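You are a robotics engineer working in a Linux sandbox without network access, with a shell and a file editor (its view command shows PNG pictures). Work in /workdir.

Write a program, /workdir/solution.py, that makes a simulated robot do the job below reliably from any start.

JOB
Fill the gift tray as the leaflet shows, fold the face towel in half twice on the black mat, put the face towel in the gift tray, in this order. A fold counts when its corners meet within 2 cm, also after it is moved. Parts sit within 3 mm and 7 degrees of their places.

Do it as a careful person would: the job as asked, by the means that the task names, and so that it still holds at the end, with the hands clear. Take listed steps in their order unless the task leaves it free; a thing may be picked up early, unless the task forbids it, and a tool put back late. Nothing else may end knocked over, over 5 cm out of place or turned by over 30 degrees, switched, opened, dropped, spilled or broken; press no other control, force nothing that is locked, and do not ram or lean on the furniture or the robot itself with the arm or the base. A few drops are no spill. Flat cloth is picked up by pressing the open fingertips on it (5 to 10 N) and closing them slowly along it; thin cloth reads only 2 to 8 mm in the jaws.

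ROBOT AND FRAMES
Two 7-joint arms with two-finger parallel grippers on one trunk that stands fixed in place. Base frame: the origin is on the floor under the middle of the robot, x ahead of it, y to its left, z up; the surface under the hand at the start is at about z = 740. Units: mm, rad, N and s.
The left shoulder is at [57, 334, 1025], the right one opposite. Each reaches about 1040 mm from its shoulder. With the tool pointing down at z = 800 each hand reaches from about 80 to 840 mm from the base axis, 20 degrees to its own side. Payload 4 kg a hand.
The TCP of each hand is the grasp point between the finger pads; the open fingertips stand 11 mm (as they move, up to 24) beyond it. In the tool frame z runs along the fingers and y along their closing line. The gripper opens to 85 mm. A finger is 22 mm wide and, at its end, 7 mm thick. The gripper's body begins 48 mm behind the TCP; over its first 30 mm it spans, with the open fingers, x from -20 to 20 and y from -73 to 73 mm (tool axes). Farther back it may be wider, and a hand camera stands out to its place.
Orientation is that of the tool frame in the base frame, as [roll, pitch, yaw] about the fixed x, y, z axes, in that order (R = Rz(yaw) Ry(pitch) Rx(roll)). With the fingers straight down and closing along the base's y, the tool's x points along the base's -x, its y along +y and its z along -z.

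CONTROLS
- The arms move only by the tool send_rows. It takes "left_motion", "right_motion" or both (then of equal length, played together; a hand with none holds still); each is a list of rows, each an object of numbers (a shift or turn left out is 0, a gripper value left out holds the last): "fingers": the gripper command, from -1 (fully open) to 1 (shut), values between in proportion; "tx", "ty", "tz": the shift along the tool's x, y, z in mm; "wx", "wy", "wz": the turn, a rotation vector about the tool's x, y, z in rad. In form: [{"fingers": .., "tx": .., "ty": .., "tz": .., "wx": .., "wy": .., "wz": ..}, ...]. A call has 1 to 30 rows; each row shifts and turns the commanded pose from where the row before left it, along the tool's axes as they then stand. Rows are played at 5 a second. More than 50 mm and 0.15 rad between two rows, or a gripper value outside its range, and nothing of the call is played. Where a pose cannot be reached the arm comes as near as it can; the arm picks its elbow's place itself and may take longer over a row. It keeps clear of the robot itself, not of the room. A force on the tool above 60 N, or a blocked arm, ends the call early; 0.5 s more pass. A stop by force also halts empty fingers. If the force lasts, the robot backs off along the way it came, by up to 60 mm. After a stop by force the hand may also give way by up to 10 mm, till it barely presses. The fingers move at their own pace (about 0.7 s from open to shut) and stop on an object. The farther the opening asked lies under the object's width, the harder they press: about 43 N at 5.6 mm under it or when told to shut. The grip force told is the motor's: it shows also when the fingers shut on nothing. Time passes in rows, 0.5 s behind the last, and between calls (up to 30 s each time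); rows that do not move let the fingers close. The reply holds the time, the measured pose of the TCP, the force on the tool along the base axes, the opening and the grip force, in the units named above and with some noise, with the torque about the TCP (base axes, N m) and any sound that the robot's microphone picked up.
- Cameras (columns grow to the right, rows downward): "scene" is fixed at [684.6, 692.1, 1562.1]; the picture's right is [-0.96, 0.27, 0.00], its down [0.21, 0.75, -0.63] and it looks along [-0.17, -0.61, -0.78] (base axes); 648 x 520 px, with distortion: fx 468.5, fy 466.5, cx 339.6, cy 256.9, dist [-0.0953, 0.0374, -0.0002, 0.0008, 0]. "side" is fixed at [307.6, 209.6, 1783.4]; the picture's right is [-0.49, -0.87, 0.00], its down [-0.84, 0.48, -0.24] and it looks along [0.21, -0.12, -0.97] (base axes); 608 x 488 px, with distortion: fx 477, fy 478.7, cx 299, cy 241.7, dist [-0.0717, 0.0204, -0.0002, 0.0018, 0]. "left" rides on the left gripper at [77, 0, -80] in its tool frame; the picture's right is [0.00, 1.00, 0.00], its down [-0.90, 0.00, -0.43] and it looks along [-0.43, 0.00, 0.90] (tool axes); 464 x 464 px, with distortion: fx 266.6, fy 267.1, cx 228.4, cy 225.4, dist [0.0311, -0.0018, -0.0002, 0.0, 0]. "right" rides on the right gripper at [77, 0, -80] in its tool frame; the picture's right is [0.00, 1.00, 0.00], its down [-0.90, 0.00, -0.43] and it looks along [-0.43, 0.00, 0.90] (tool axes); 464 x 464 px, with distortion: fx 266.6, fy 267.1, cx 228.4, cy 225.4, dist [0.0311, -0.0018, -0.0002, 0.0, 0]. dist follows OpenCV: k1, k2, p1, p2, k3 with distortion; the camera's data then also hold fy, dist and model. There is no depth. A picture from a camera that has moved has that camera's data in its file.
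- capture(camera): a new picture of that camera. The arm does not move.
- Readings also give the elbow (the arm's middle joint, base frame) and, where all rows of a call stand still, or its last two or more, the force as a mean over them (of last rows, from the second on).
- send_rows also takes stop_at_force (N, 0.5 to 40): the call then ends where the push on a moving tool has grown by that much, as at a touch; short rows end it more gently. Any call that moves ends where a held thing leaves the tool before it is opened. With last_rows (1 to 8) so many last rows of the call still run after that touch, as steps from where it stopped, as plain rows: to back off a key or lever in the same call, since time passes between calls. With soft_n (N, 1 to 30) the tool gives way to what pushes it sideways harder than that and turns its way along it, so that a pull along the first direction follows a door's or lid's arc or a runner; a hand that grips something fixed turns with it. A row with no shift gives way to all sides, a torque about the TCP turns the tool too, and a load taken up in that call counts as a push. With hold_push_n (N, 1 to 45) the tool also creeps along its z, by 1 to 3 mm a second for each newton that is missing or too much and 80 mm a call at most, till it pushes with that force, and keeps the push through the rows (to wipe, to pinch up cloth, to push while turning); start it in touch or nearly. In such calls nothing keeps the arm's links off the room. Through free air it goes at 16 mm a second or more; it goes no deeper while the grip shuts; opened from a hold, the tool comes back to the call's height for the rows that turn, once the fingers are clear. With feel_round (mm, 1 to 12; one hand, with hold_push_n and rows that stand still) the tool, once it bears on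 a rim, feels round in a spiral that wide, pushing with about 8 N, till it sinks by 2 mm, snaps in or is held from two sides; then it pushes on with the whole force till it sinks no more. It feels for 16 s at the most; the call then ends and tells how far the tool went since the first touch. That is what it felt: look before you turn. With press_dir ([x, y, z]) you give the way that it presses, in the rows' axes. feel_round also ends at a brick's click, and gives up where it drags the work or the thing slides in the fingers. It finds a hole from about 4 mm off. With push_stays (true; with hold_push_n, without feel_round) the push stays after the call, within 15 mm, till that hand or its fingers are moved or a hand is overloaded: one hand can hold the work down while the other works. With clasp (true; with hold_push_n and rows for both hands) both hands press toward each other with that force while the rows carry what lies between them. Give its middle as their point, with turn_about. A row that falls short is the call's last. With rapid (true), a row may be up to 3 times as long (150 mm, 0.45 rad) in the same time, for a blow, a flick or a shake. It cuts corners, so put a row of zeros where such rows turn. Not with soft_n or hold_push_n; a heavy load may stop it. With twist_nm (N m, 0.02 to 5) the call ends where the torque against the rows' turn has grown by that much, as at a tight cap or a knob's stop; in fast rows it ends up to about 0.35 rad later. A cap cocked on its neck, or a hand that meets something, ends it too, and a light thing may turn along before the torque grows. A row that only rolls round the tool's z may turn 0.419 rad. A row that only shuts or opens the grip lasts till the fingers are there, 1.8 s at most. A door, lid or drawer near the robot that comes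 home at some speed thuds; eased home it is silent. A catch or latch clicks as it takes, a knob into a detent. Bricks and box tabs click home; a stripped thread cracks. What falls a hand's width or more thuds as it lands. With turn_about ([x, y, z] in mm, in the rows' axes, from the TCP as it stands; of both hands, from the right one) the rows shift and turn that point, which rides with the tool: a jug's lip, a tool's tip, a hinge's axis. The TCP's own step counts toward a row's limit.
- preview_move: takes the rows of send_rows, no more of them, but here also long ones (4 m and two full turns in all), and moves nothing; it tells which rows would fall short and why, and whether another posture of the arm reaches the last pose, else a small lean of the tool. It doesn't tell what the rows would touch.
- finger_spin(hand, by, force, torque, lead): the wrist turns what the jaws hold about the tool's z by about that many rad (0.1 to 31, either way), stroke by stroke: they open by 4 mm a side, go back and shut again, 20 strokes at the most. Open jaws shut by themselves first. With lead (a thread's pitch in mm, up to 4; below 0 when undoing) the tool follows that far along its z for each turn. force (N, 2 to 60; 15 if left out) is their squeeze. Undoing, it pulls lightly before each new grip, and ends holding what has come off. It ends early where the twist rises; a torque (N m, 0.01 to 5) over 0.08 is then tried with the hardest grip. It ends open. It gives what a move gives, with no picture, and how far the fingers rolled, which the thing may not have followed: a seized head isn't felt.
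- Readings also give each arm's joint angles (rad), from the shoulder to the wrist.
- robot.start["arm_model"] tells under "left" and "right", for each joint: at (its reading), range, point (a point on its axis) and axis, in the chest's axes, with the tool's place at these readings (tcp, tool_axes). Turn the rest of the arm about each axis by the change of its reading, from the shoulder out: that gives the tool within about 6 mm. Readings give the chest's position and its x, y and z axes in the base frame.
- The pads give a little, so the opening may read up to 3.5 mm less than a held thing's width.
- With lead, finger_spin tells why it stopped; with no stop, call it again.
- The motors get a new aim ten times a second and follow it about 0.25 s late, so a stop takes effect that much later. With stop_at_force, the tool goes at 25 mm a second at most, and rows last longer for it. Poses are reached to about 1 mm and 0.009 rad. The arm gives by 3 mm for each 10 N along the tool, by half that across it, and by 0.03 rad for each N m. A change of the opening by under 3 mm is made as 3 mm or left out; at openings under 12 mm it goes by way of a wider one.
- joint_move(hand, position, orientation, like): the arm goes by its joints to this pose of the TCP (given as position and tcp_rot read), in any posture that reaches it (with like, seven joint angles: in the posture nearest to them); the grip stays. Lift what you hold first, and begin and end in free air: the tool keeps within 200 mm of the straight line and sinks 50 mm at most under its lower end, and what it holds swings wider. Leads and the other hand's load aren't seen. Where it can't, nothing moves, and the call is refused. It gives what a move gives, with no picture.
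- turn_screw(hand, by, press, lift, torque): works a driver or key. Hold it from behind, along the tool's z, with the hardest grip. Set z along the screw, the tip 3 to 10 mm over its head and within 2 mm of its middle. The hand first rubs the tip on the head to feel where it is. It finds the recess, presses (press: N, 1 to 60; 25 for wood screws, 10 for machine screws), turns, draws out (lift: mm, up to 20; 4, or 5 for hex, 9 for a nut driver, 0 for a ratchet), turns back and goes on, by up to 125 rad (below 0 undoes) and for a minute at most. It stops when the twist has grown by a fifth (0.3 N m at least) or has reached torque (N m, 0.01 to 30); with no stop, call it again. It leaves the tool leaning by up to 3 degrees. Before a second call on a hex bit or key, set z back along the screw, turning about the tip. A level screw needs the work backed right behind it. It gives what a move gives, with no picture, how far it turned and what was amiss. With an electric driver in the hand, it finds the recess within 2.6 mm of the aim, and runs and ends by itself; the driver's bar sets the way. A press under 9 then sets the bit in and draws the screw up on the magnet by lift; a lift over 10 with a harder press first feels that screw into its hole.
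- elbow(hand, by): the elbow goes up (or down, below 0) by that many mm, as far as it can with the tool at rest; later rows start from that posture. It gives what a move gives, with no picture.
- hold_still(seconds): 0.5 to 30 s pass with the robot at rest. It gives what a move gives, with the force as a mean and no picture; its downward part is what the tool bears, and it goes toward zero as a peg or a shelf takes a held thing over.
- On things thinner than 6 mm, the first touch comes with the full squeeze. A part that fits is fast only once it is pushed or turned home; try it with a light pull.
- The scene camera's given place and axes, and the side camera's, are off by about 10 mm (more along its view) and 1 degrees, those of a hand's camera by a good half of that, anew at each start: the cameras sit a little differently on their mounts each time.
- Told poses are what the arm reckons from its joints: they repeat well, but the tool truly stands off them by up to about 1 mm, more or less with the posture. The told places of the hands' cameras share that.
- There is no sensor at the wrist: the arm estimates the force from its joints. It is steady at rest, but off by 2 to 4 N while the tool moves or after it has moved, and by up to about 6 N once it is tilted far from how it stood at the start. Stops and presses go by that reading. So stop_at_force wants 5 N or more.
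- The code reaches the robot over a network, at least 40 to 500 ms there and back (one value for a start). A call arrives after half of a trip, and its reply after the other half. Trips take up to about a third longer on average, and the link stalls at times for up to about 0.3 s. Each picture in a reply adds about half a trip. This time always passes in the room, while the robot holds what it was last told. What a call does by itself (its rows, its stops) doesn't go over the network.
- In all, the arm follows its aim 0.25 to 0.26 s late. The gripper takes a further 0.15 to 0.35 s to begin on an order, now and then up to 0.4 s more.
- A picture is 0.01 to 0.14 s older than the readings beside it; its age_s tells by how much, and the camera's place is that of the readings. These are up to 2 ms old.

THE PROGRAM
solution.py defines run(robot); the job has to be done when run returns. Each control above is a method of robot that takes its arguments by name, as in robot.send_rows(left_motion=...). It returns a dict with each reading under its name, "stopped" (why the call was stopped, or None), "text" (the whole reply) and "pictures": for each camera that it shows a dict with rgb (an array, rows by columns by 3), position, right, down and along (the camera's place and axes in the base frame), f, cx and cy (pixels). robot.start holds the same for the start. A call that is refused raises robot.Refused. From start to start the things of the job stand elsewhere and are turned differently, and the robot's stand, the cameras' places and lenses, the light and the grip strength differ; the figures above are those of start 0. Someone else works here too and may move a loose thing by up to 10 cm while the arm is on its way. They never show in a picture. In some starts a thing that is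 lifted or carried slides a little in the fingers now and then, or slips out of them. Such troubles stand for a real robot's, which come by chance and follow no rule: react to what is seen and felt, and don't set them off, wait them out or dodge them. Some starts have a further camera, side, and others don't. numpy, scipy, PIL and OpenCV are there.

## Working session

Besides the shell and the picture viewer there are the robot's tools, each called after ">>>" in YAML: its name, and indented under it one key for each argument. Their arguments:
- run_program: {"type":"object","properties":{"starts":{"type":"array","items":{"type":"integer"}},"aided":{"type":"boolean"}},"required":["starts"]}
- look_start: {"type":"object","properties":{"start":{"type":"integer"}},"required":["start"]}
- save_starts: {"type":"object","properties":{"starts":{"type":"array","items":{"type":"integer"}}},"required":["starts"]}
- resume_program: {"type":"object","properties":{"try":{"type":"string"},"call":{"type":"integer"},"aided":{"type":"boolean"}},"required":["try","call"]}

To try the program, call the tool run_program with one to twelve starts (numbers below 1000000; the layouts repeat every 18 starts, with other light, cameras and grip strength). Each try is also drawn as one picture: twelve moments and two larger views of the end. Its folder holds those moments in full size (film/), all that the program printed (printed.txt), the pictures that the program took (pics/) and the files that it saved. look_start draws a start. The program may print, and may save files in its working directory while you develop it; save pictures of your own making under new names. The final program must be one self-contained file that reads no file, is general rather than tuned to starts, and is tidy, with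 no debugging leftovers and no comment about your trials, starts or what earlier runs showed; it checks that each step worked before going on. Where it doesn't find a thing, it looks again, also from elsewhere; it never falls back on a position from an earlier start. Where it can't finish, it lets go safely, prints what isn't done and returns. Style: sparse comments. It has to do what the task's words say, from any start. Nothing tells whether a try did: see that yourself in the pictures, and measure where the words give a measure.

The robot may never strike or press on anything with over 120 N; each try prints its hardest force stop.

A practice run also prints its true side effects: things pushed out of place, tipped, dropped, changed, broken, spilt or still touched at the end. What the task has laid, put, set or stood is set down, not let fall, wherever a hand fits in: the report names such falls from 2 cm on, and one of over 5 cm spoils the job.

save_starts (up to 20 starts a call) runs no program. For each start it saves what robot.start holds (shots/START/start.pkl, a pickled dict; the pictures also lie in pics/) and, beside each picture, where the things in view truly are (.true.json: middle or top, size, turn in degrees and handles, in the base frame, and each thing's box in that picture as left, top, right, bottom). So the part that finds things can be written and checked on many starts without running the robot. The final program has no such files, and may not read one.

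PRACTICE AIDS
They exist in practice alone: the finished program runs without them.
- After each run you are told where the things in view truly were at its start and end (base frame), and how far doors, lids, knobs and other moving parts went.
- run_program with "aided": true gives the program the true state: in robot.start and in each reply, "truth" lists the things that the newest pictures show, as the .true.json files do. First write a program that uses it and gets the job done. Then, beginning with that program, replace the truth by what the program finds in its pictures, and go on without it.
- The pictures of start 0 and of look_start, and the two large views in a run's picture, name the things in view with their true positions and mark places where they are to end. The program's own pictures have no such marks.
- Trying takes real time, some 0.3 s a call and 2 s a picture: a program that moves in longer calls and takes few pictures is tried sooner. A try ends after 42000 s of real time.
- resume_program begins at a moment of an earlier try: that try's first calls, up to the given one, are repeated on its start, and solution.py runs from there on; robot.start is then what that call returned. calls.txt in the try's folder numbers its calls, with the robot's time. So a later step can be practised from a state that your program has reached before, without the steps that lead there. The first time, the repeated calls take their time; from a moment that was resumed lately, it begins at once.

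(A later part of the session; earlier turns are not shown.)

View /workdir/runs/044_start164/film.png

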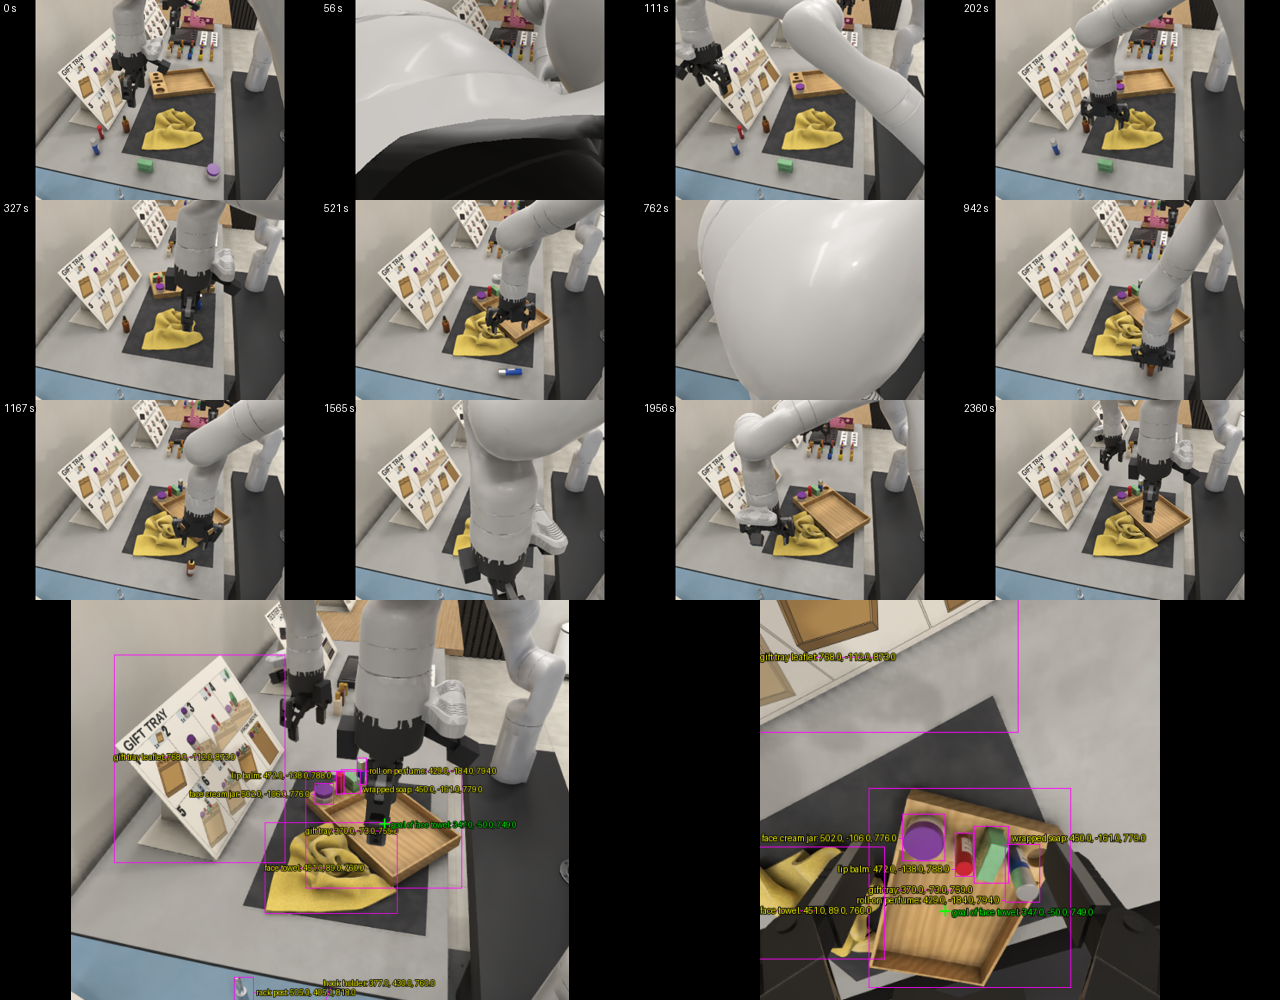

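```bash
cd /workdir && awk '$1>335 && $1<410' runs/044_start164/log.txt | grep -v "spot " | cut -c1-220; awk '$2>385 && $2<412' runs/044_start164/moves.txt | cut -c1-160; echo; awk '$1>130 && $1<420' runs/044_start183/log.txt | grep -v "spot \|preview" | cut -c1-200
```

```text
 339.2    took 22.0 34.7
 344.8 STOP stopped in row 23 (right hand): the held thing left the tool; the commanded pose is now the measured one
 344.8 PRINT roll-on perfume: it slipped out of the fingers
 352.1 tray [ 440.26 -274.55  771.5     0.39   -0.      0.01] 0.89 err [ 0.3 -0.6 -0.5] 0.2
 352.1   sighting 0.64 [ 454.96 -352.51] err [-24.   -8.5   0.5] tilt 90
 365.3    stances 0.51/93@-158 0.64/90@21 0.28/37@23 0.29/89@-70 0.08/35@-70 0.24/92@112 0.22/90@157
 365.3 examine roll-on perfume [ 454.96 -352.51] 0.64 [ 441.61 -358.34  755.87    1.96   -1.46   -0.56] err [-0.3 -0.1 -0.9] tilt 90
 365.3 relay roll-on perfume 137.13 ('right', array([ 477.9 , -344.39,  774.49,   -2.77,   -0.5 ,   -0.19]), np.float64(-1.565261638165457))
 385.0 measure right roll-on perfume 0.79 0.61 0.79 [ 442.24 -360.87  752.28    1.96   -1.43   -0.58] err [ 0.1 -2.1 -3.7] tilt 90
 385.0    preview right hand would fall short: row 25, 26 (row 25: the arm would meet the robot's body; short by 29.0 mm and 0.0 rad; another posture of the arm reaches the last pose)
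 385.0    preview every row is in reach
 396.7    took 26.5 34.8
 407.4    down [-1.04 -0.09 -8.65  0.   -0.    0.  ]
160 390.1 right [ 477.7  -346.1   799.     -2.78   -0.49   -0.2 ] miss [-0.6   0.26 -0.19 -0.    0.   -0.  ] w 42.4 0.0 F [2.1, -1.1, 0.9] j [0.415, 0.998, 0.65
161 392.4 right [ 479.1  -347.    771.4    -2.78   -0.49   -0.2 ] miss [ 0.8  -0.64 -0.29 -0.    0.   -0.  ] w 42.4 0.1 F [2.3, -0.4, -0.3] j [0.403, 1.044, 0.6
162 393.8 right [ 478.9  -346.2   771.8    -2.77   -0.5    -0.19] miss [ 0.32  0.39  0.21 -0.    0.    0.01] w 42.4 0.0 F [2.6, 0.3, -0.2] j [0.398, 1.042, 0.63
163 395.1 right [ 478.1  -346.5   771.6    -2.77   -0.5    -0.19] miss [-0.41 -0.19 -0.13  0.   -0.01  0.  ] w 42.4 0.0 F [2.2, -0.4, 0.0] j [0.398, 1.045, 0.62
164 396.7 right [ 478.   -346.7   772.2    -2.77   -0.5    -0.2 ] miss [-0.1  -0.2   0.6   0.   -0.   -0.01] w 26.5 34.8 F [0.3, -1.4, 2.1] j [0.403, 1.045, 0.6
165 404.1 right [321.6  -90.6  803.1   -3.96   0.71  -0.76] miss [ 1.76  0.71 -0.15 -0.01 -0.   -0.01] w 0.0 20.3 F [2.5, -1.3, 0.8] j [1.627, 0.998, 0.356, 1.8
166 407.4 right [318.8  -91.4  772.6   -3.95   0.71  -0.75] miss [-1.04 -0.09  3.35  0.   -0.    0.  ] w 0.0 20.3 F [1.8, -2.0, 1.9] j [1.621, 1.065, 0.332, 1.8
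167 409.4 right [318.7  -91.2  772.2   -3.95   0.71  -0.74] miss [-0.1  0.2 -0.4  0.  -0.   0. ] w 46.8 0.4 F [1.6, -1.4, 1.0] j [1.62, 1.065, 0.33, 1.869, 0.61
168 411.7 right [318.3  -91.5  915.1   -3.95   0.71  -0.75] miss [-0.4 -0.3  0.1 -0.  -0.  -0. ] w 46.8 0.1 F [1.9, -1.4, -0.3] j [1.62, 0.726, 0.333, 1.895, 0.

 139.6 measure left lip balm 0.94 0.53 0.94 [491.47 440.24 740.    -0.    -0.     0.  ] err [-0.5  1.2  0.2] tilt 0
 147.2    took 17.6 36.4
 152.8    down [ 0.09 -0.1   1.43 -0.    0.    0.  ]
 165.5 measure right lip balm 0.97 0.78 0.98 [396.26 141.93 742.     0.     0.    -0.  ] err [ 0.3 -0.1  0.1] tilt 0
 173.9    took 17.6 36.7
 178.1 STOP stopped in row 10 (right hand): the held thing left the tool; the commanded pose is now the measured one
 178.1 PRINT lip balm: it slipped out of the fingers
 180.9 tray [ 522.03 -100.32  771.51    4.64    0.      0.02] 0.85 err [ 0.  -0.3 -0.5] 0.1
 180.9   sighting 0.42 [521.55 -33.33] err [-31.4  -9.3  22.7] tilt 90
 192.0    stances 0.18/34@-87 0.16/39@-36 0.11/33@43 0.11/34@113 0.10/38@-173 0.13/61@-135 0.16/82@-88
 192.0 examine lip balm [521.55 -33.33] 0.18 [540.46 -38.23 783.18   0.    -0.04   0.58] err [-32.4 108.5  55.8] tilt 90
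 192.0   sighting 0.15 [546.32  33.88] err [-27.7 198.9  24.7] tilt 90
 192.0   sighting -0.05 [865.93  49.61] err [291.9 214.6  18.1] tilt 90
 202.6   sighting 0.26 [ 579.28 -138.59] err [ 5.3 26.4 24.7] tilt 90
 202.6   sighting 0.1 [567.32   6.88] err [ -6.7 171.9   0.4] tilt 90
 202.6   sighting -0.05 [865.93  49.61] err [291.9 214.6  18.1] tilt 90
 207.4   sighting 0.62 [ 576.37 -165.44] err [ 2.4 -0.4  0.4] tilt 90
 222.4    stances 0.67/90@-171 0.47/107@2 0.32/59@-48 0.16/62@68 0.41/60@23 0.34/84@139 0.26/92@-137
 222.4 examine lip balm [ 576.37 -165.44] 0.67 [ 607.46 -160.75  755.23    4.71    1.56    0.25] err [ 0.7 -1.  -0. ] tilt 90
 222.4    twins ['-0.453/90', '0.442/90']
 222.4 relay lip balm 144.23 ('left', array([ 573.14, -151.24,  781.47,    0.16,   -0.17,   -0.53]), np.float64(0.0))
 243.3 measure left lip balm 0.75 0.66 0.74 [ 540.49 -170.71  757.34    1.89   -1.56   -0.27] err [-0.8 -0.2  1.8] tilt 90
 252.2    took 0.0 26.9
 253.8 PRINT lip balm: the fingers did not close on it
 259.8 tray [ 522.15 -100.4   771.51    4.64    0.      0.02] 0.82 err [ 0.2 -0.4 -0.5] 0.1
 259.8   sighting 0.55 [ 576.16 -162.15] err [2.2 3.8 0.4] tilt 90
 270.8    stances 0.70/91@-171 0.55/106@2 0.28/61@-48 0.23/64@90 0.41/68@22 0.30/79@138 0.17/89@-139
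 270.8 examine lip balm [ 576.16 -162.15] 0.7 [ 607.13 -161.63  755.7     4.71    1.56    0.25] err [ 0.4 -0.8  0.3] tilt 90
 270.8    twins ['-0.428/91', '0.417/89']
 270.8 relay lip balm 144.45 ('right', array([ 572.78, -152.19,  781.49,    0.16,   -0.17,   -0.53]), np.float64(0.0))
 288.9 measure right lip balm 0.84 0.8 0.84 [ 540.7  -171.37  757.57    1.89   -1.6    -0.23] err [-0.5 -0.7  1.1] tilt 90
 295.1    took 0.0 26.2
 296.8 PRINT lip balm: the fingers did not close on it
 300.7 tray [ 522.1  -100.12  771.51    4.65    0.      0.02] 0.83 err [ 0.1 -0.1 -0.5] 0.2
 300.7   sighting 0.61 [ 579.49 -172.75] err [ 5.5 -1.7  0.4] tilt 90
 311.2    stances 0.67/90@-171 0.52/109@1 0.22/62@-63 0.23/66@67 0.51/74@16 0.30/62@-23 0.16/62@-132
 311.2 examine lip balm [ 579.49 -172.75] 0.67 [ 606.96 -166.93  754.91    4.71    1.56    0.25] err [ 0.2 -1.1 -0.4] tilt 90
 311.2    twins ['-0.207/90', '0.195/90']
 311.2 relay lip balm 159.06 ('right', array([ 581.49, -154.1 ,  782.14,   -2.98,   -0.41,   -0.57]), np.float64(-0.0))
 327.8 measure right lip balm 0.76 0.54 0.59 [ 541.46 -177.8   753.58    1.89   -1.51   -0.25] err [ 0.1 -1.4 -0.1] tilt 90
 337.0    took 0.0 26.9
 339.0 PRINT lip balm: the fingers did not close on it
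 347.5 tray [ 521.76 -100.25  771.51    4.65    0.      0.02] 0.86 err [-0.2 -0.3 -0.5] 0.2
 347.5   sighting 0.62 [ 577.14 -172.41] err [ 3.1 -1.4  0.4] tilt 90
 357.9    stances 0.65/91@-171 0.44/109@1 0.30/63@68 0.23/68@-67 0.30/57@3 0.23/62@-133 0.29/60@138
 357.9 examine lip balm [ 577.14 -172.41] 0.65 [ 607.1  -166.91  755.96    4.71    1.57    0.24] err [ 0.3 -0.9  0.3] tilt 90
 357.9    twins ['-0.188/91', '0.178/89']
 357.9 relay lip balm 163.74 ('left', array([ 581.42, -154.32,  782.18,    3.29,   -0.42,   -0.57]), np.float64(-0.0))
 377.8 measure left lip balm 0.78 0.6 0.63 [ 540.49 -175.49  754.41    1.87   -1.51   -0.21] err [-0.7  0.1  0.9] tilt 90
 384.0    took 0.0 26.8
 385.4 PRINT lip balm: the fingers did not close on it
 394.7 tray [ 521.98 -100.25  771.52    4.65    0.      0.02] 0.83 err [-0.  -0.2 -0.5] 0.2
 394.7   sighting 0.67 [ 576.28 -167.9 ] err [3.3 1.1 0.4] tilt 90
 404.8    stances 0.70/90@-173 0.58/105@-0 0.17/61@-48 0.35/60@70 0.37/62@22 0.26/62@-130 0.30/91@135
 404.8 examine lip balm [ 576.28 -167.9 ] 0.7 [ 606.7  -165.32  754.9     4.71    1.57    0.2 ] err [ 0.8 -0.5 -0.3] tilt 90
 404.8    twins ['-0.306/90', '0.294/90']
 404.8 relay lip balm 152.64 ('left', array([ 572.8 , -154.45,  781.48,    0.13,   -0.18,   -0.53]), np.float64(0.0))
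```

```bash
cd /workdir && cat src/c_things.py; cat dev/t_last.py; ls dev
```

```text
# ---------------------------------------------------------------- things

@dataclass(frozen=True)
class Part:
    """A gift. Its frame has the origin in the middle of its foot and z along its height."""
    name: str
    profile: tuple      # (height, radius) from foot to top
    tint: tuple         # hue from, hue to, least saturation
    coloured: tuple     # heights between which it has that tint
    faint: float        # how much of the tint shows below them
    hold_from: float    # height of the fingertips on it
    pocket_y: float
    pocket: tuple       # diameter, or length and width
    box: tuple = None   # length and width, if it is not round
    label: tuple = ()   # (height, weight): light and dark bands of its print, if only that tells top from foot

    @property
    def height(self):
        return self.profile[-1][0]

    @property
    def radius(self):
        return max(r for _, r in self.profile)

    def gap(self, q, points):
        """Distance of points from its surface."""
        local = to_local(q, points)
        if self.box:
            side = box_gap(np.zeros(6), self.box, local[..., :2])
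        else:
            side = norm(local[..., :2]) - self.radius
        ends = np.abs(local[..., 2] - self.height / 2) - self.height / 2
        return np.hypot(np.maximum(side, 0), np.maximum(ends, 0)) + np.minimum(np.maximum(side, ends), 0)

    def section(self, z):
        if self.box:
            return rectangle(self.box, step=7, inset=2)
        return circle(2 * np.interp(z, *np.transpose(self.profile)), count=20)

    def hull(self, q):
        return to_base(q, np.vstack([flat(self.section(z)[0], z) for z, _ in self.profile]))

    def middle(self, q):
        return to_base(q, (0, 0, self.height / 2))

    def resting(self, q, xy, floor):
        """q moved so that the part's middle is over xy and it touches the floor."""
        return q + np.r_[xy - self.middle(q)[:2], floor - self.hull(q)[:, 2].min(), 0, 0, 0]

    def stances(self, tilts):
        """Poses at the origin for each way in which it can be turned with one of these tilts."""
        for tilt in tilts:
            if self.box:
                period = {0: PI, PI / 2: PI / 2}.get(tilt, 2 * PI)
                yaws = np.arange(0, period, PI / 8) if tilt <= PI / 2 else []
            else:
                yaws = np.arange(0, 2 * PI, PI / 8) if 0 < tilt < PI else [0.0]
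            for yaw in yaws:
                yield pose((0, 0), 0, yaw, tilt * across(heading(yaw)))

    def twins(self, q):
        """q and the other poses in which only its label would look different."""
        for angle in np.arange(0.001, 2 * PI, PI / 2 if self.box else PI):
            turn = turn_of(q) @ Rotation.from_rotvec((0, angle, 0)).as_matrix()
            yield pose_of(self.middle(q) - turn[:, 2] * self.height / 2, turn)

    def skin(self):
        """Points of its surface, their normals, and how much of its tint they have."""
        points, normals = [], []
        for z in np.arange(3, self.height, 5.5):
            xy, normal = self.section(z)
            points.append(flat(xy, z))
            normals.append(flat(normal))
        for (z, up), share in product(((0, -1), (self.height, 1)), (0.25, 0.5, 0.7, 0.88)):
            xy = self.section(z)[0] * share
            points.append(flat(xy, z))
            normals.append(flat(xy * 0, up))
        points = np.vstack(points)
        tinted = np.where(points[:, 2] < self.coloured[0], self.faint, points[:, 2] <= self.coloured[1])
        return points, np.vstack(normals), tinted

    def silhouette(self, view, q):
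        """Points, tangents and outward directions of its contour in a view."""
        eye = to_local(q, view.eye)
        up = np.array([0.0, 0.0, 1.0])
        pieces, rings = [], []
        for z, radius in self.profile:
            xy, normal = rectangle(self.box, step=4, inset=0.5) if self.box else circle(2 * radius, count=36)
            rings.append(flat(xy, z))
            pieces.append((rings[-1], flat(across(normal)), flat(normal)))
        for (z0, r0), (z1, r1) in zip(self.profile, self.profile[1:]):
            share = np.linspace(0.1, 0.9, int((z1 - z0) / 3) + 1)[:, None]
            if self.box:
                feet = [np.multiply(self.box, signs) / 2 for signs in product((1, -1), repeat=2)]
            else:
                graze = np.arccos(min(r0 / max(norm(eye[:2]), 1e-3), 1))
                feet = [r0 * heading(angle_of(eye) + side * graze) for side in (1, -1)]
            for foot in feet:
                low, high = np.r_[foot, z0], np.r_[foot * r1 / r0, z1]
                line = low + share * (high - low)
                pieces.append((line, line * 0 + unit(high - low), line * 0 + flat(unit(foot))))
        points, tangents, outward = (np.vstack(column) for column in zip(*pieces))
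        outward = outward + 0.3 * up * np.sign(points[:, 2:] - self.height / 2)
        outward = unit(np.cross(tangents, points - eye)) * np.sign(
            np.sum(np.cross(tangents, points - eye) * outward, 1))[:, None]
        filled = np.zeros(4 * np.array(view.val.shape), np.uint8)
        for pair in zip(rings, rings[1:]):
            corners = np.round(4 * view.project(to_base(q, np.vstack(pair)))).astype(np.int32)
            cv2.fillConvexPoly(filled, cv2.convexHull(corners), 1)
        free = sample(filled, 4 * view.project(to_base(q, points + 0.7 * outward))) == 0
        return points[free], tangents[free], outward[free]


PARTS = (
    Part("face cream jar", ((0, 21), (32, 21), (33, 21.5), (43, 21.4)), (255, 320, 0.15), (32, 44), 0,
         25, 66.7, (42.8,)),
    Part("lip balm", ((0, 8.9), (66.3, 8.9)), (335, 373, 0.25), (48, 67), 0.3,
         33, 22.4, (18.7,), label=((10, 0.5), (21, -1), (45, 1), (56, -0.5))),
    Part("wrapped soap", ((0, 25), (50, 25)), (85, 155, 0.12), (0, 50), 0,
         27, -8.45, (51.1, 21.6), box=(50, 20), label=((20, -4), (29, 8), (38.5, -4))),
    Part("roll-on perfume", ((0, 11), (56, 11), (57, 10.6), (79.5, 10.6)), (214, 250, 0.22), (44, 56), 0.2,
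         38, -39.8, (22.8,)),
    Part("serum bottle", ((0, 14), (49, 14), (57, 9), (70, 8.7), (71, 5.5), (86, 5)), (8, 44, 0.45), (42, 70), 0.1,
         28, -74.65, (28.8,)),
)


def match_scores(views, part, q, shifts):
    """How well the part's colour fits at q moved by each of the shifts; NaN where no view shows it."""
    points, normals, coloured = part.skin()
    turn = turn_of(q)
    total, weights = np.zeros(len(shifts)), np.zeros(len(shifts))
    for view in views:
        placed = to_base(q, points)
        facing = np.maximum(np.sum(normals @ turn.T * unit(view.eye - placed), 1) - 0.1, 0)
        shown = facing > 0
        if not view.sees(placed[shown]).any():
            continue
        rim, _, outward = part.silhouette(view, q)
        around = to_base(q, rim + 4.5 * outward)[::2]
        uv = view.project(np.vstack([placed[shown], around]) + flat(shifts)[:, None])
        tint, clear = sample(view.tint(*part.tint), uv), sample(view.clear, uv)
        count, inner = shown.sum(), facing[shown] * coloured[shown]
        bare = facing[shown] * (coloured[shown] == 0)
        mean = [np.sum(tint[:, span] * clear[:, span] * w, 1) / (np.sum(clear[:, span] * w, 1) + least)
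                for span, w, least in ((np.s_[:count], inner, 1), (np.s_[:count], bare, 10), (np.s_[count:], 1, 1))]
        weight = band(clear[:, :count].mean(1), 0.7, 9, 0.4) * inner.sum() ** 2 / norm(view.eye - q[:3])
        total += weight * (mean[0] - 0.4 * mean[1] - 1.2 * mean[2])
        weights += weight
    return np.where(weights > 0, total / np.maximum(weights, 1e-9), np.nan)


def label_score(views, part, q):
    """How well the print on a part agrees with this pose."""
    total, weights = 0.0, 0.1
    for view, (z, lightness) in product(views, part.label):
        xy, normals = part.section(z)
        points = to_base(q, flat(xy, z))
        facing = np.maximum(normals @ unit(to_local(q, view.eye))[:2] - 0.1, 0) * view.sees(part.middle(q))
        total += lightness * facing @ np.log(sample(view.rgb[..., 1], view.project(points)) + 0.1)
        weights += facing.sum() / len(part.label)
    return total / weights


def best_shift(views, part, q, reach, step):
    steps = np.arange(-reach, reach + 0.1, step)
    shifts = np.array(list(product(steps, steps)))
    scores = np.nan_to_num(match_scores(views, part, q, shifts), nan=-1)
    return scores.max(), q + np.r_[shifts[scores.argmax()], 0, 0, 0, 0]


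def blob_places(views, part):
    """Rough places of the patches of a part's colour that are about its size."""
    places = []
    for view in views:
        mask = ((view.tint(*part.tint) > 0.4) & (view.clear > 0)).astype(np.uint8)
        _, _, stats, centres = cv2.connectedComponentsWithStats(
            cv2.morphologyEx(mask, cv2.MORPH_CLOSE, np.ones((3, 3))))
        for area, centre in zip(stats[1:, cv2.CC_STAT_AREA], centres[1:]):
            place = view.on_plane(centre, TABLE_Z + np.mean(part.coloured))[0]
            size = area * ((place - view.eye) @ view.axes[2] / view.lens[0, 0]) ** 2
            if area > 3 and 0.015 < size / (2 * part.radius * part.height) < 2.2:
                places.append((size, place[:2]))
    kept = []
    for _, xy in sorted(places, key=lambda item: -item[0]):
        if all(norm(xy - other) > 12 for other in kept):
            kept.append(xy)
    return kept


def is_upright(q):
    return norm(q[4:]) < 0.2


def fit_part(views, part, q, spread=None, rims_only=False):
    """The pose refined by the part's edges, and the share of them that is seen."""
    def outline(view, at):
        points, tangents, outward = part.silhouette(view, at)
        used = (tangents[:, 2] == 0) & (points[:, 2] > 0) | (not rims_only)
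        yield view.rgb, points[used], tangents[used], outward[used]

    if spread is None:
        spread = (5, 5, 0.01, 0.2, 1e-4, 1e-4) if is_upright(q) else (5, 5, 4, 0.15, 0.15, 0.15)
    return fit_outline(views, outline, q, np.multiply(spread, (1, 1, 1, 1 if part.box else 1e-4, 1, 1)), (4, 2.5, 2))


def rated_fit(views, part, q):
    """(score, pose) of a part that may be turned in any way, fitted from q."""
    for _ in range(2):
        q, share = fit_part(views, part, q, (5, 5, 5, 0.2, 0.2, 0.2))
    return (best_shift(views, part, q, 0, 1)[0] + 2 * share) / 3, q


def nudges(part, q):
    """Poses near q: slid along the part, lifted, and turned about its middle."""
    middle, axis = np.r_[part.middle(q), 0, 0, 0], turn_of(q)[:, 2]
    for sense in (1, -1):
        for change in (np.r_[8 * axis, 0, 0, 0], (0, 0, 5, 0, 0, 0), (0, 0, 0, 0.2, 0, 0),
                       np.r_[0, 0, 0, 0, 0.25 * unit(axis[:2])]):
            yield carried(q, middle, middle + np.multiply(change, sense))


def find_mat(views):
    grid = Grid((150, -450), (950, 550), 5)
    val, seen = grid.plan(views, lambda view: view.val / np.percentile(view.val[view.clear > 0], 85), MAT_Z)
    sat, _ = grid.plan(views, lambda view: view.sat, MAT_Z)
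    likeness = np.clip((0.6 - val) / 0.12, -1, 1) * seen * (sat < 0.25)
    score, xy, yaw = find_rectangle(grid, likeness.astype(np.float32), MAT_SIZE, np.arange(-0.3, 0.31, 0.05))
    return pose(xy, MAT_Z, yaw) if score > 0.4 else None


def mat_outline(view, q):
    points, normals = rectangle(MAT_SIZE, step=8)
    bare = np.max([sample(view.sat, view.project(to_base(q, flat(points + normals * out)))) for out in (-12, 12)], 0)
    points, normals = points[bare < 0.2], normals[bare < 0.2]
    yield view.val, flat(points), flat(across(normals)), flat(normals)


def tray_top(mat, tray):
    """The height of the tray's top, which is a little more where it stands partly on the mat."""
    rim = to_base(tray, flat(rectangle(TRAY_SIZE, step=20)[0]))[:, :2]
    return TABLE_Z + TRAY_HEIGHT + 1.5 * (box_gap(mat, MAT_SIZE, rim) < 0).any()


def tray_contour(view, q):
    """Where the tray's wood ends in a view: at the top of its far sides and the foot of its near ones."""
    points, normals = rectangle(TRAY_SIZE, step=10)
    near = np.sum((points - to_local(q, view.eye)[:2]) * normals, 1) < 0
    yield view.rgb[..., 2] - view.rgb[..., 0], flat(points, -TRAY_HEIGHT * near), flat(across(normals)), flat(normals)


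def tray_outline(filled):
    """The tray's edges for fit_outline, without the pockets of the parts in `filled`."""
    def outline(view, q):
        yield from tray_contour(view, q)
        points, normals = rectangle(BAY_SIZE, (BAY_X, 0), step=10)
        far = np.sum((points - to_local(q, view.eye)[:2]) * normals, 1) > 10
        shapes = [(points[far], normals[far])]
        for part in PARTS:
            centre = (POCKET_X, part.pocket_y)
            if part not in filled:
                shapes.append(rectangle(part.pocket, centre, step=4) if part.box else circle(part.pocket[0], centre))
        for points, normals in shapes:
            yield view.val, flat(points), flat(across(normals)), flat(normals)

    return outline


def find_tray(views, filled):
    grid = Grid((150, -750), (950, 300), 4)
    top = TABLE_Z + TRAY_HEIGHT
    wood, seen = grid.plan(views, lambda view: view.tint(20, 70, 0.17, 0.2) * band(view.sat, -9, 0.62, 0.1), top - 8)
    score, xy, yaw = find_rectangle(grid, ((2 * wood - 1) * seen).astype(np.float32), TRAY_SIZE,
                                    np.arange(0, PI, 0.05))
    if score < 0.5:
        return None
    fits = [fit_outline(views, tray_outline(filled), pose(xy, top + 1, yaw + flip),
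                        (10, 10, 3, 0.05, 0.003, 0.003), (8, 5, 3, 2)) for flip in (0, PI)]
    return max(fits, key=lambda fit: fit[1])[0]
# t_last.py RUN first last [cols size]: hand pictures of calls first..last
exec(open('/workdir/dev/lab.py').read())
run,a,b=sys.argv[1],int(sys.argv[2]),int(sys.argv[3]); cols=int(sys.argv[4]) if len(sys.argv)>4 else 4; sz=int(sys.argv[5]) if len(sys.argv)>5 else 350
d=glob.glob(f'/workdir/runs/{run}')[0]
fs=sorted((f for f in glob.glob(d+'/pics/*.png') if a<=int(os.path.basename(f).split('_')[0])<=b),key=lambda f:int(os.path.basename(f).split('_')[0]))
sheet([tag(cv2.resize(rot(cv2.imread(f)),(sz,sz),interpolation=cv2.INTER_AREA),os.path.basename(f)[:-4]) for f in fs],cols); print(len(fs))
base.py
car.py
cyc.py
debug.py
ed.py
exp.py
folds.py
lab.py
mk.sh
sheet.py
state.py
state2.py
summ.py
t_at.py
t_bot.py
t_cal.py
t_cal2.py
t_close.py
t_col.py
t_cr.py
t_crop.py
t_drop.py
t_e.py
t_ear.py
t_fin.py
t_find.py
t_flip.py
t_ft.py
t_grip.py
t_h.py
t_hang.py
t_hue.py
t_kink.py
t_lab.py
t_last.py
t_lay.py
t_lb.py
t_mat.py
t_mock.py
t_ov.py
t_raw.py
t_s.py
t_s58.py
t_see.py
t_seg.py
t_side.py
t_spot.py
t_st.py
t_stack.py
t_stack2.py
t_tail.py
t_top.py
t_tr2.py
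t_tray.py
t_tw.py
t_unroll.py
t_wb.py
t_wr.py
t_zoom.py
vis.py
x_c2.py
x_c3.py
x_carry.py
x_cycle.py
x_drop.py
x_fill.py
x_flip.py
x_nofold.py
x_pinch.py
x_state.py
x_t1.py
x_t2.py
x_t3.py
x_t4.py
x_t5.py
```

```bash
cd /workdir && cat dev/x_drop.py dev/x_nofold.py; sed -n 1,72p dev/debug.py; grep -n "self.cost(\|gripper_points(10)" src/*.py | cut -c1-170
```

```text
# practice for the recovery: let each part go once, somewhere along its way
_dropped = set()
_carry = Filler.carry
def carry(self, side, part, goal):
    hands = self.hands
    rng = np.random.default_rng(int(abs(self.table.tray[0]) * 7) % 1000 + PARTS.index(part) * 1000 + len(part.name))
    share, which = rng.uniform(0.1, 0.85), rng.choice(["left", "right"])
    if part not in _dropped and (side == which or side == "right"):
        _dropped.add(part)
        here = hands.pose(side)
        z = CARRY_Z + here[2] - 740
        path = hands.paths({side: [at_height(here, z), at_height(here + (goal - here) * share, z)]}, 42)[side][:-1]
        w = np.zeros(len(path)); w[-2:] = hands.width(side) + 12
        try:
            hands.play({side: path}, {side: w})
        except Slip:
            pass
        hands.grip({side: 70})
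        log("TESTDROP", part.name, side, hands.pose(side))
        self.table.places[part] = pose(hands.pose(side), TABLE_Z)
        raise Slip("dropped for practice")
    return _carry(self, side, part, goal)
Filler.carry = carry

Folder.finish = lambda self: (_ for _ in ()).throw(Trouble("dev stop"))
_put_in = Filler.put_in
Filler.put_in = lambda self, part, unsure: _put_in(self, part, True)

# ---- development logging
import time as _time, json as _json
np.set_printoptions(precision=2, suppress=True, linewidth=250)
_D = {"truth": {}, "t": 0, "n": 0, "f": None, "t0": _time.time()}


def log(*a):
    if _D["f"] is None:
        _D["f"] = open("log.txt", "w") if not _D.get("offline") else __import__("sys").stdout
    print(f"{_D['t']:6.1f}", *[round(float(x), 2) if isinstance(x, (float, np.floating)) else x for x in a], file=_D["f"], flush=True)


def _take_truth(reply):
    _D["t"] = reply.get("t", _D["t"])
    for t in reply.get("truth", []) or []:
        _D["truth"][t["name"] + ("_top" if "top" in t else "")] = t


def log_call(hands, paths, k, options):
    r = hands.readings
    _D["n"] += 1
    _take_truth(r)
    with open("moves.txt", "a") as f:
        for s, p in paths.items():
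            print(_D["n"], r["t"], s, hands.pose(s), "miss", hands.pose(s) - p[k], "w", r[s + "_grip_width"], r[s + "_grip_force"], "F", r[s + "_ft_force"], "j", r[s + "_joint angles"], "elbow", r[s + "_elbow"], options, (r["stopped"] or "")[:90], file=f)
    if r["stopped"] and "as was asked" not in r["stopped"]:
        log("STOP", r["stopped"][:200])
    for l in r["text"].split("\n"):
        if any(w in l.lower() for w in ("sound", "thud", "fell short", "short", "click")):
            log("TEXT", l[:250])


def log_capture(hands, side, reply):
    _D["n"] += 1
    _take_truth(reply)
    with open("shots.jsonl", "a") as f:
        print(_json.dumps({"n": _D["n"], "t": _D["t"], "side": side, "mount": hands.mount[side].tolist(), "hand": hands.pose(side).tolist(), "width": hands.width(side), "truth": _D["truth"]}), file=f)


def error(part, q):
    t = _D["truth"].get(part.name)
    if t is None or q is None:
        return ""
    e = to_base(q, (0, 0, part.height / 2)) - t["centre"]
    return f"err {e.round(1)} tilt {t['tilt']}" + (f" dyaw {np.rad2deg(wrap(q[3] - np.deg2rad(t['yaw']) - PI / 2, PI)):.1f}" if part.box else "")


_print = print
def print(*a, **k):
    if "file" not in k:
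        log("PRINT", *a)
    _print(*a, **k)


def tray_error(q):
    T = _D["truth"]
    if "gift tray" not in T or q is None:
        return ""
    t = T["gift tray"]
    return f"err {(q[:3] - t['centre'] - [0, 0, 15]).round(1)} {np.rad2deg(wrap(q[3] - np.deg2rad(t['yaw']) - PI / 2, PI)):.1f}"


def in_hand(view, part, q, hand):
    f, share = fit_part([view], part, q, (0.5, 0.5, 4, 0.01, 0.01, 0.01))
    return to_local(hand, f[:3]) - to_local(hand, q[:3]), share, error(part, q)


def test_drop(filler, side, part):
    pass


src/f_fill.py:107:                yield self.cost(side, hand, width, part) + 15 * abs(lean), Grip(side, hand, width)
src/f_fill.py:130:                if (cost := self.cost(side, hand, width, part)) < np.inf:
src/f_fill.py:160:            yield self.cost(grip.side, hand, grip.width, part) + abs(yaw - grip.hand[3]), hand
src/h_towel.py:41:        hidden += [to_base(self.hands.pose(other), gripper_points(10)[:-24]) for other in self.trail if other != side]
```

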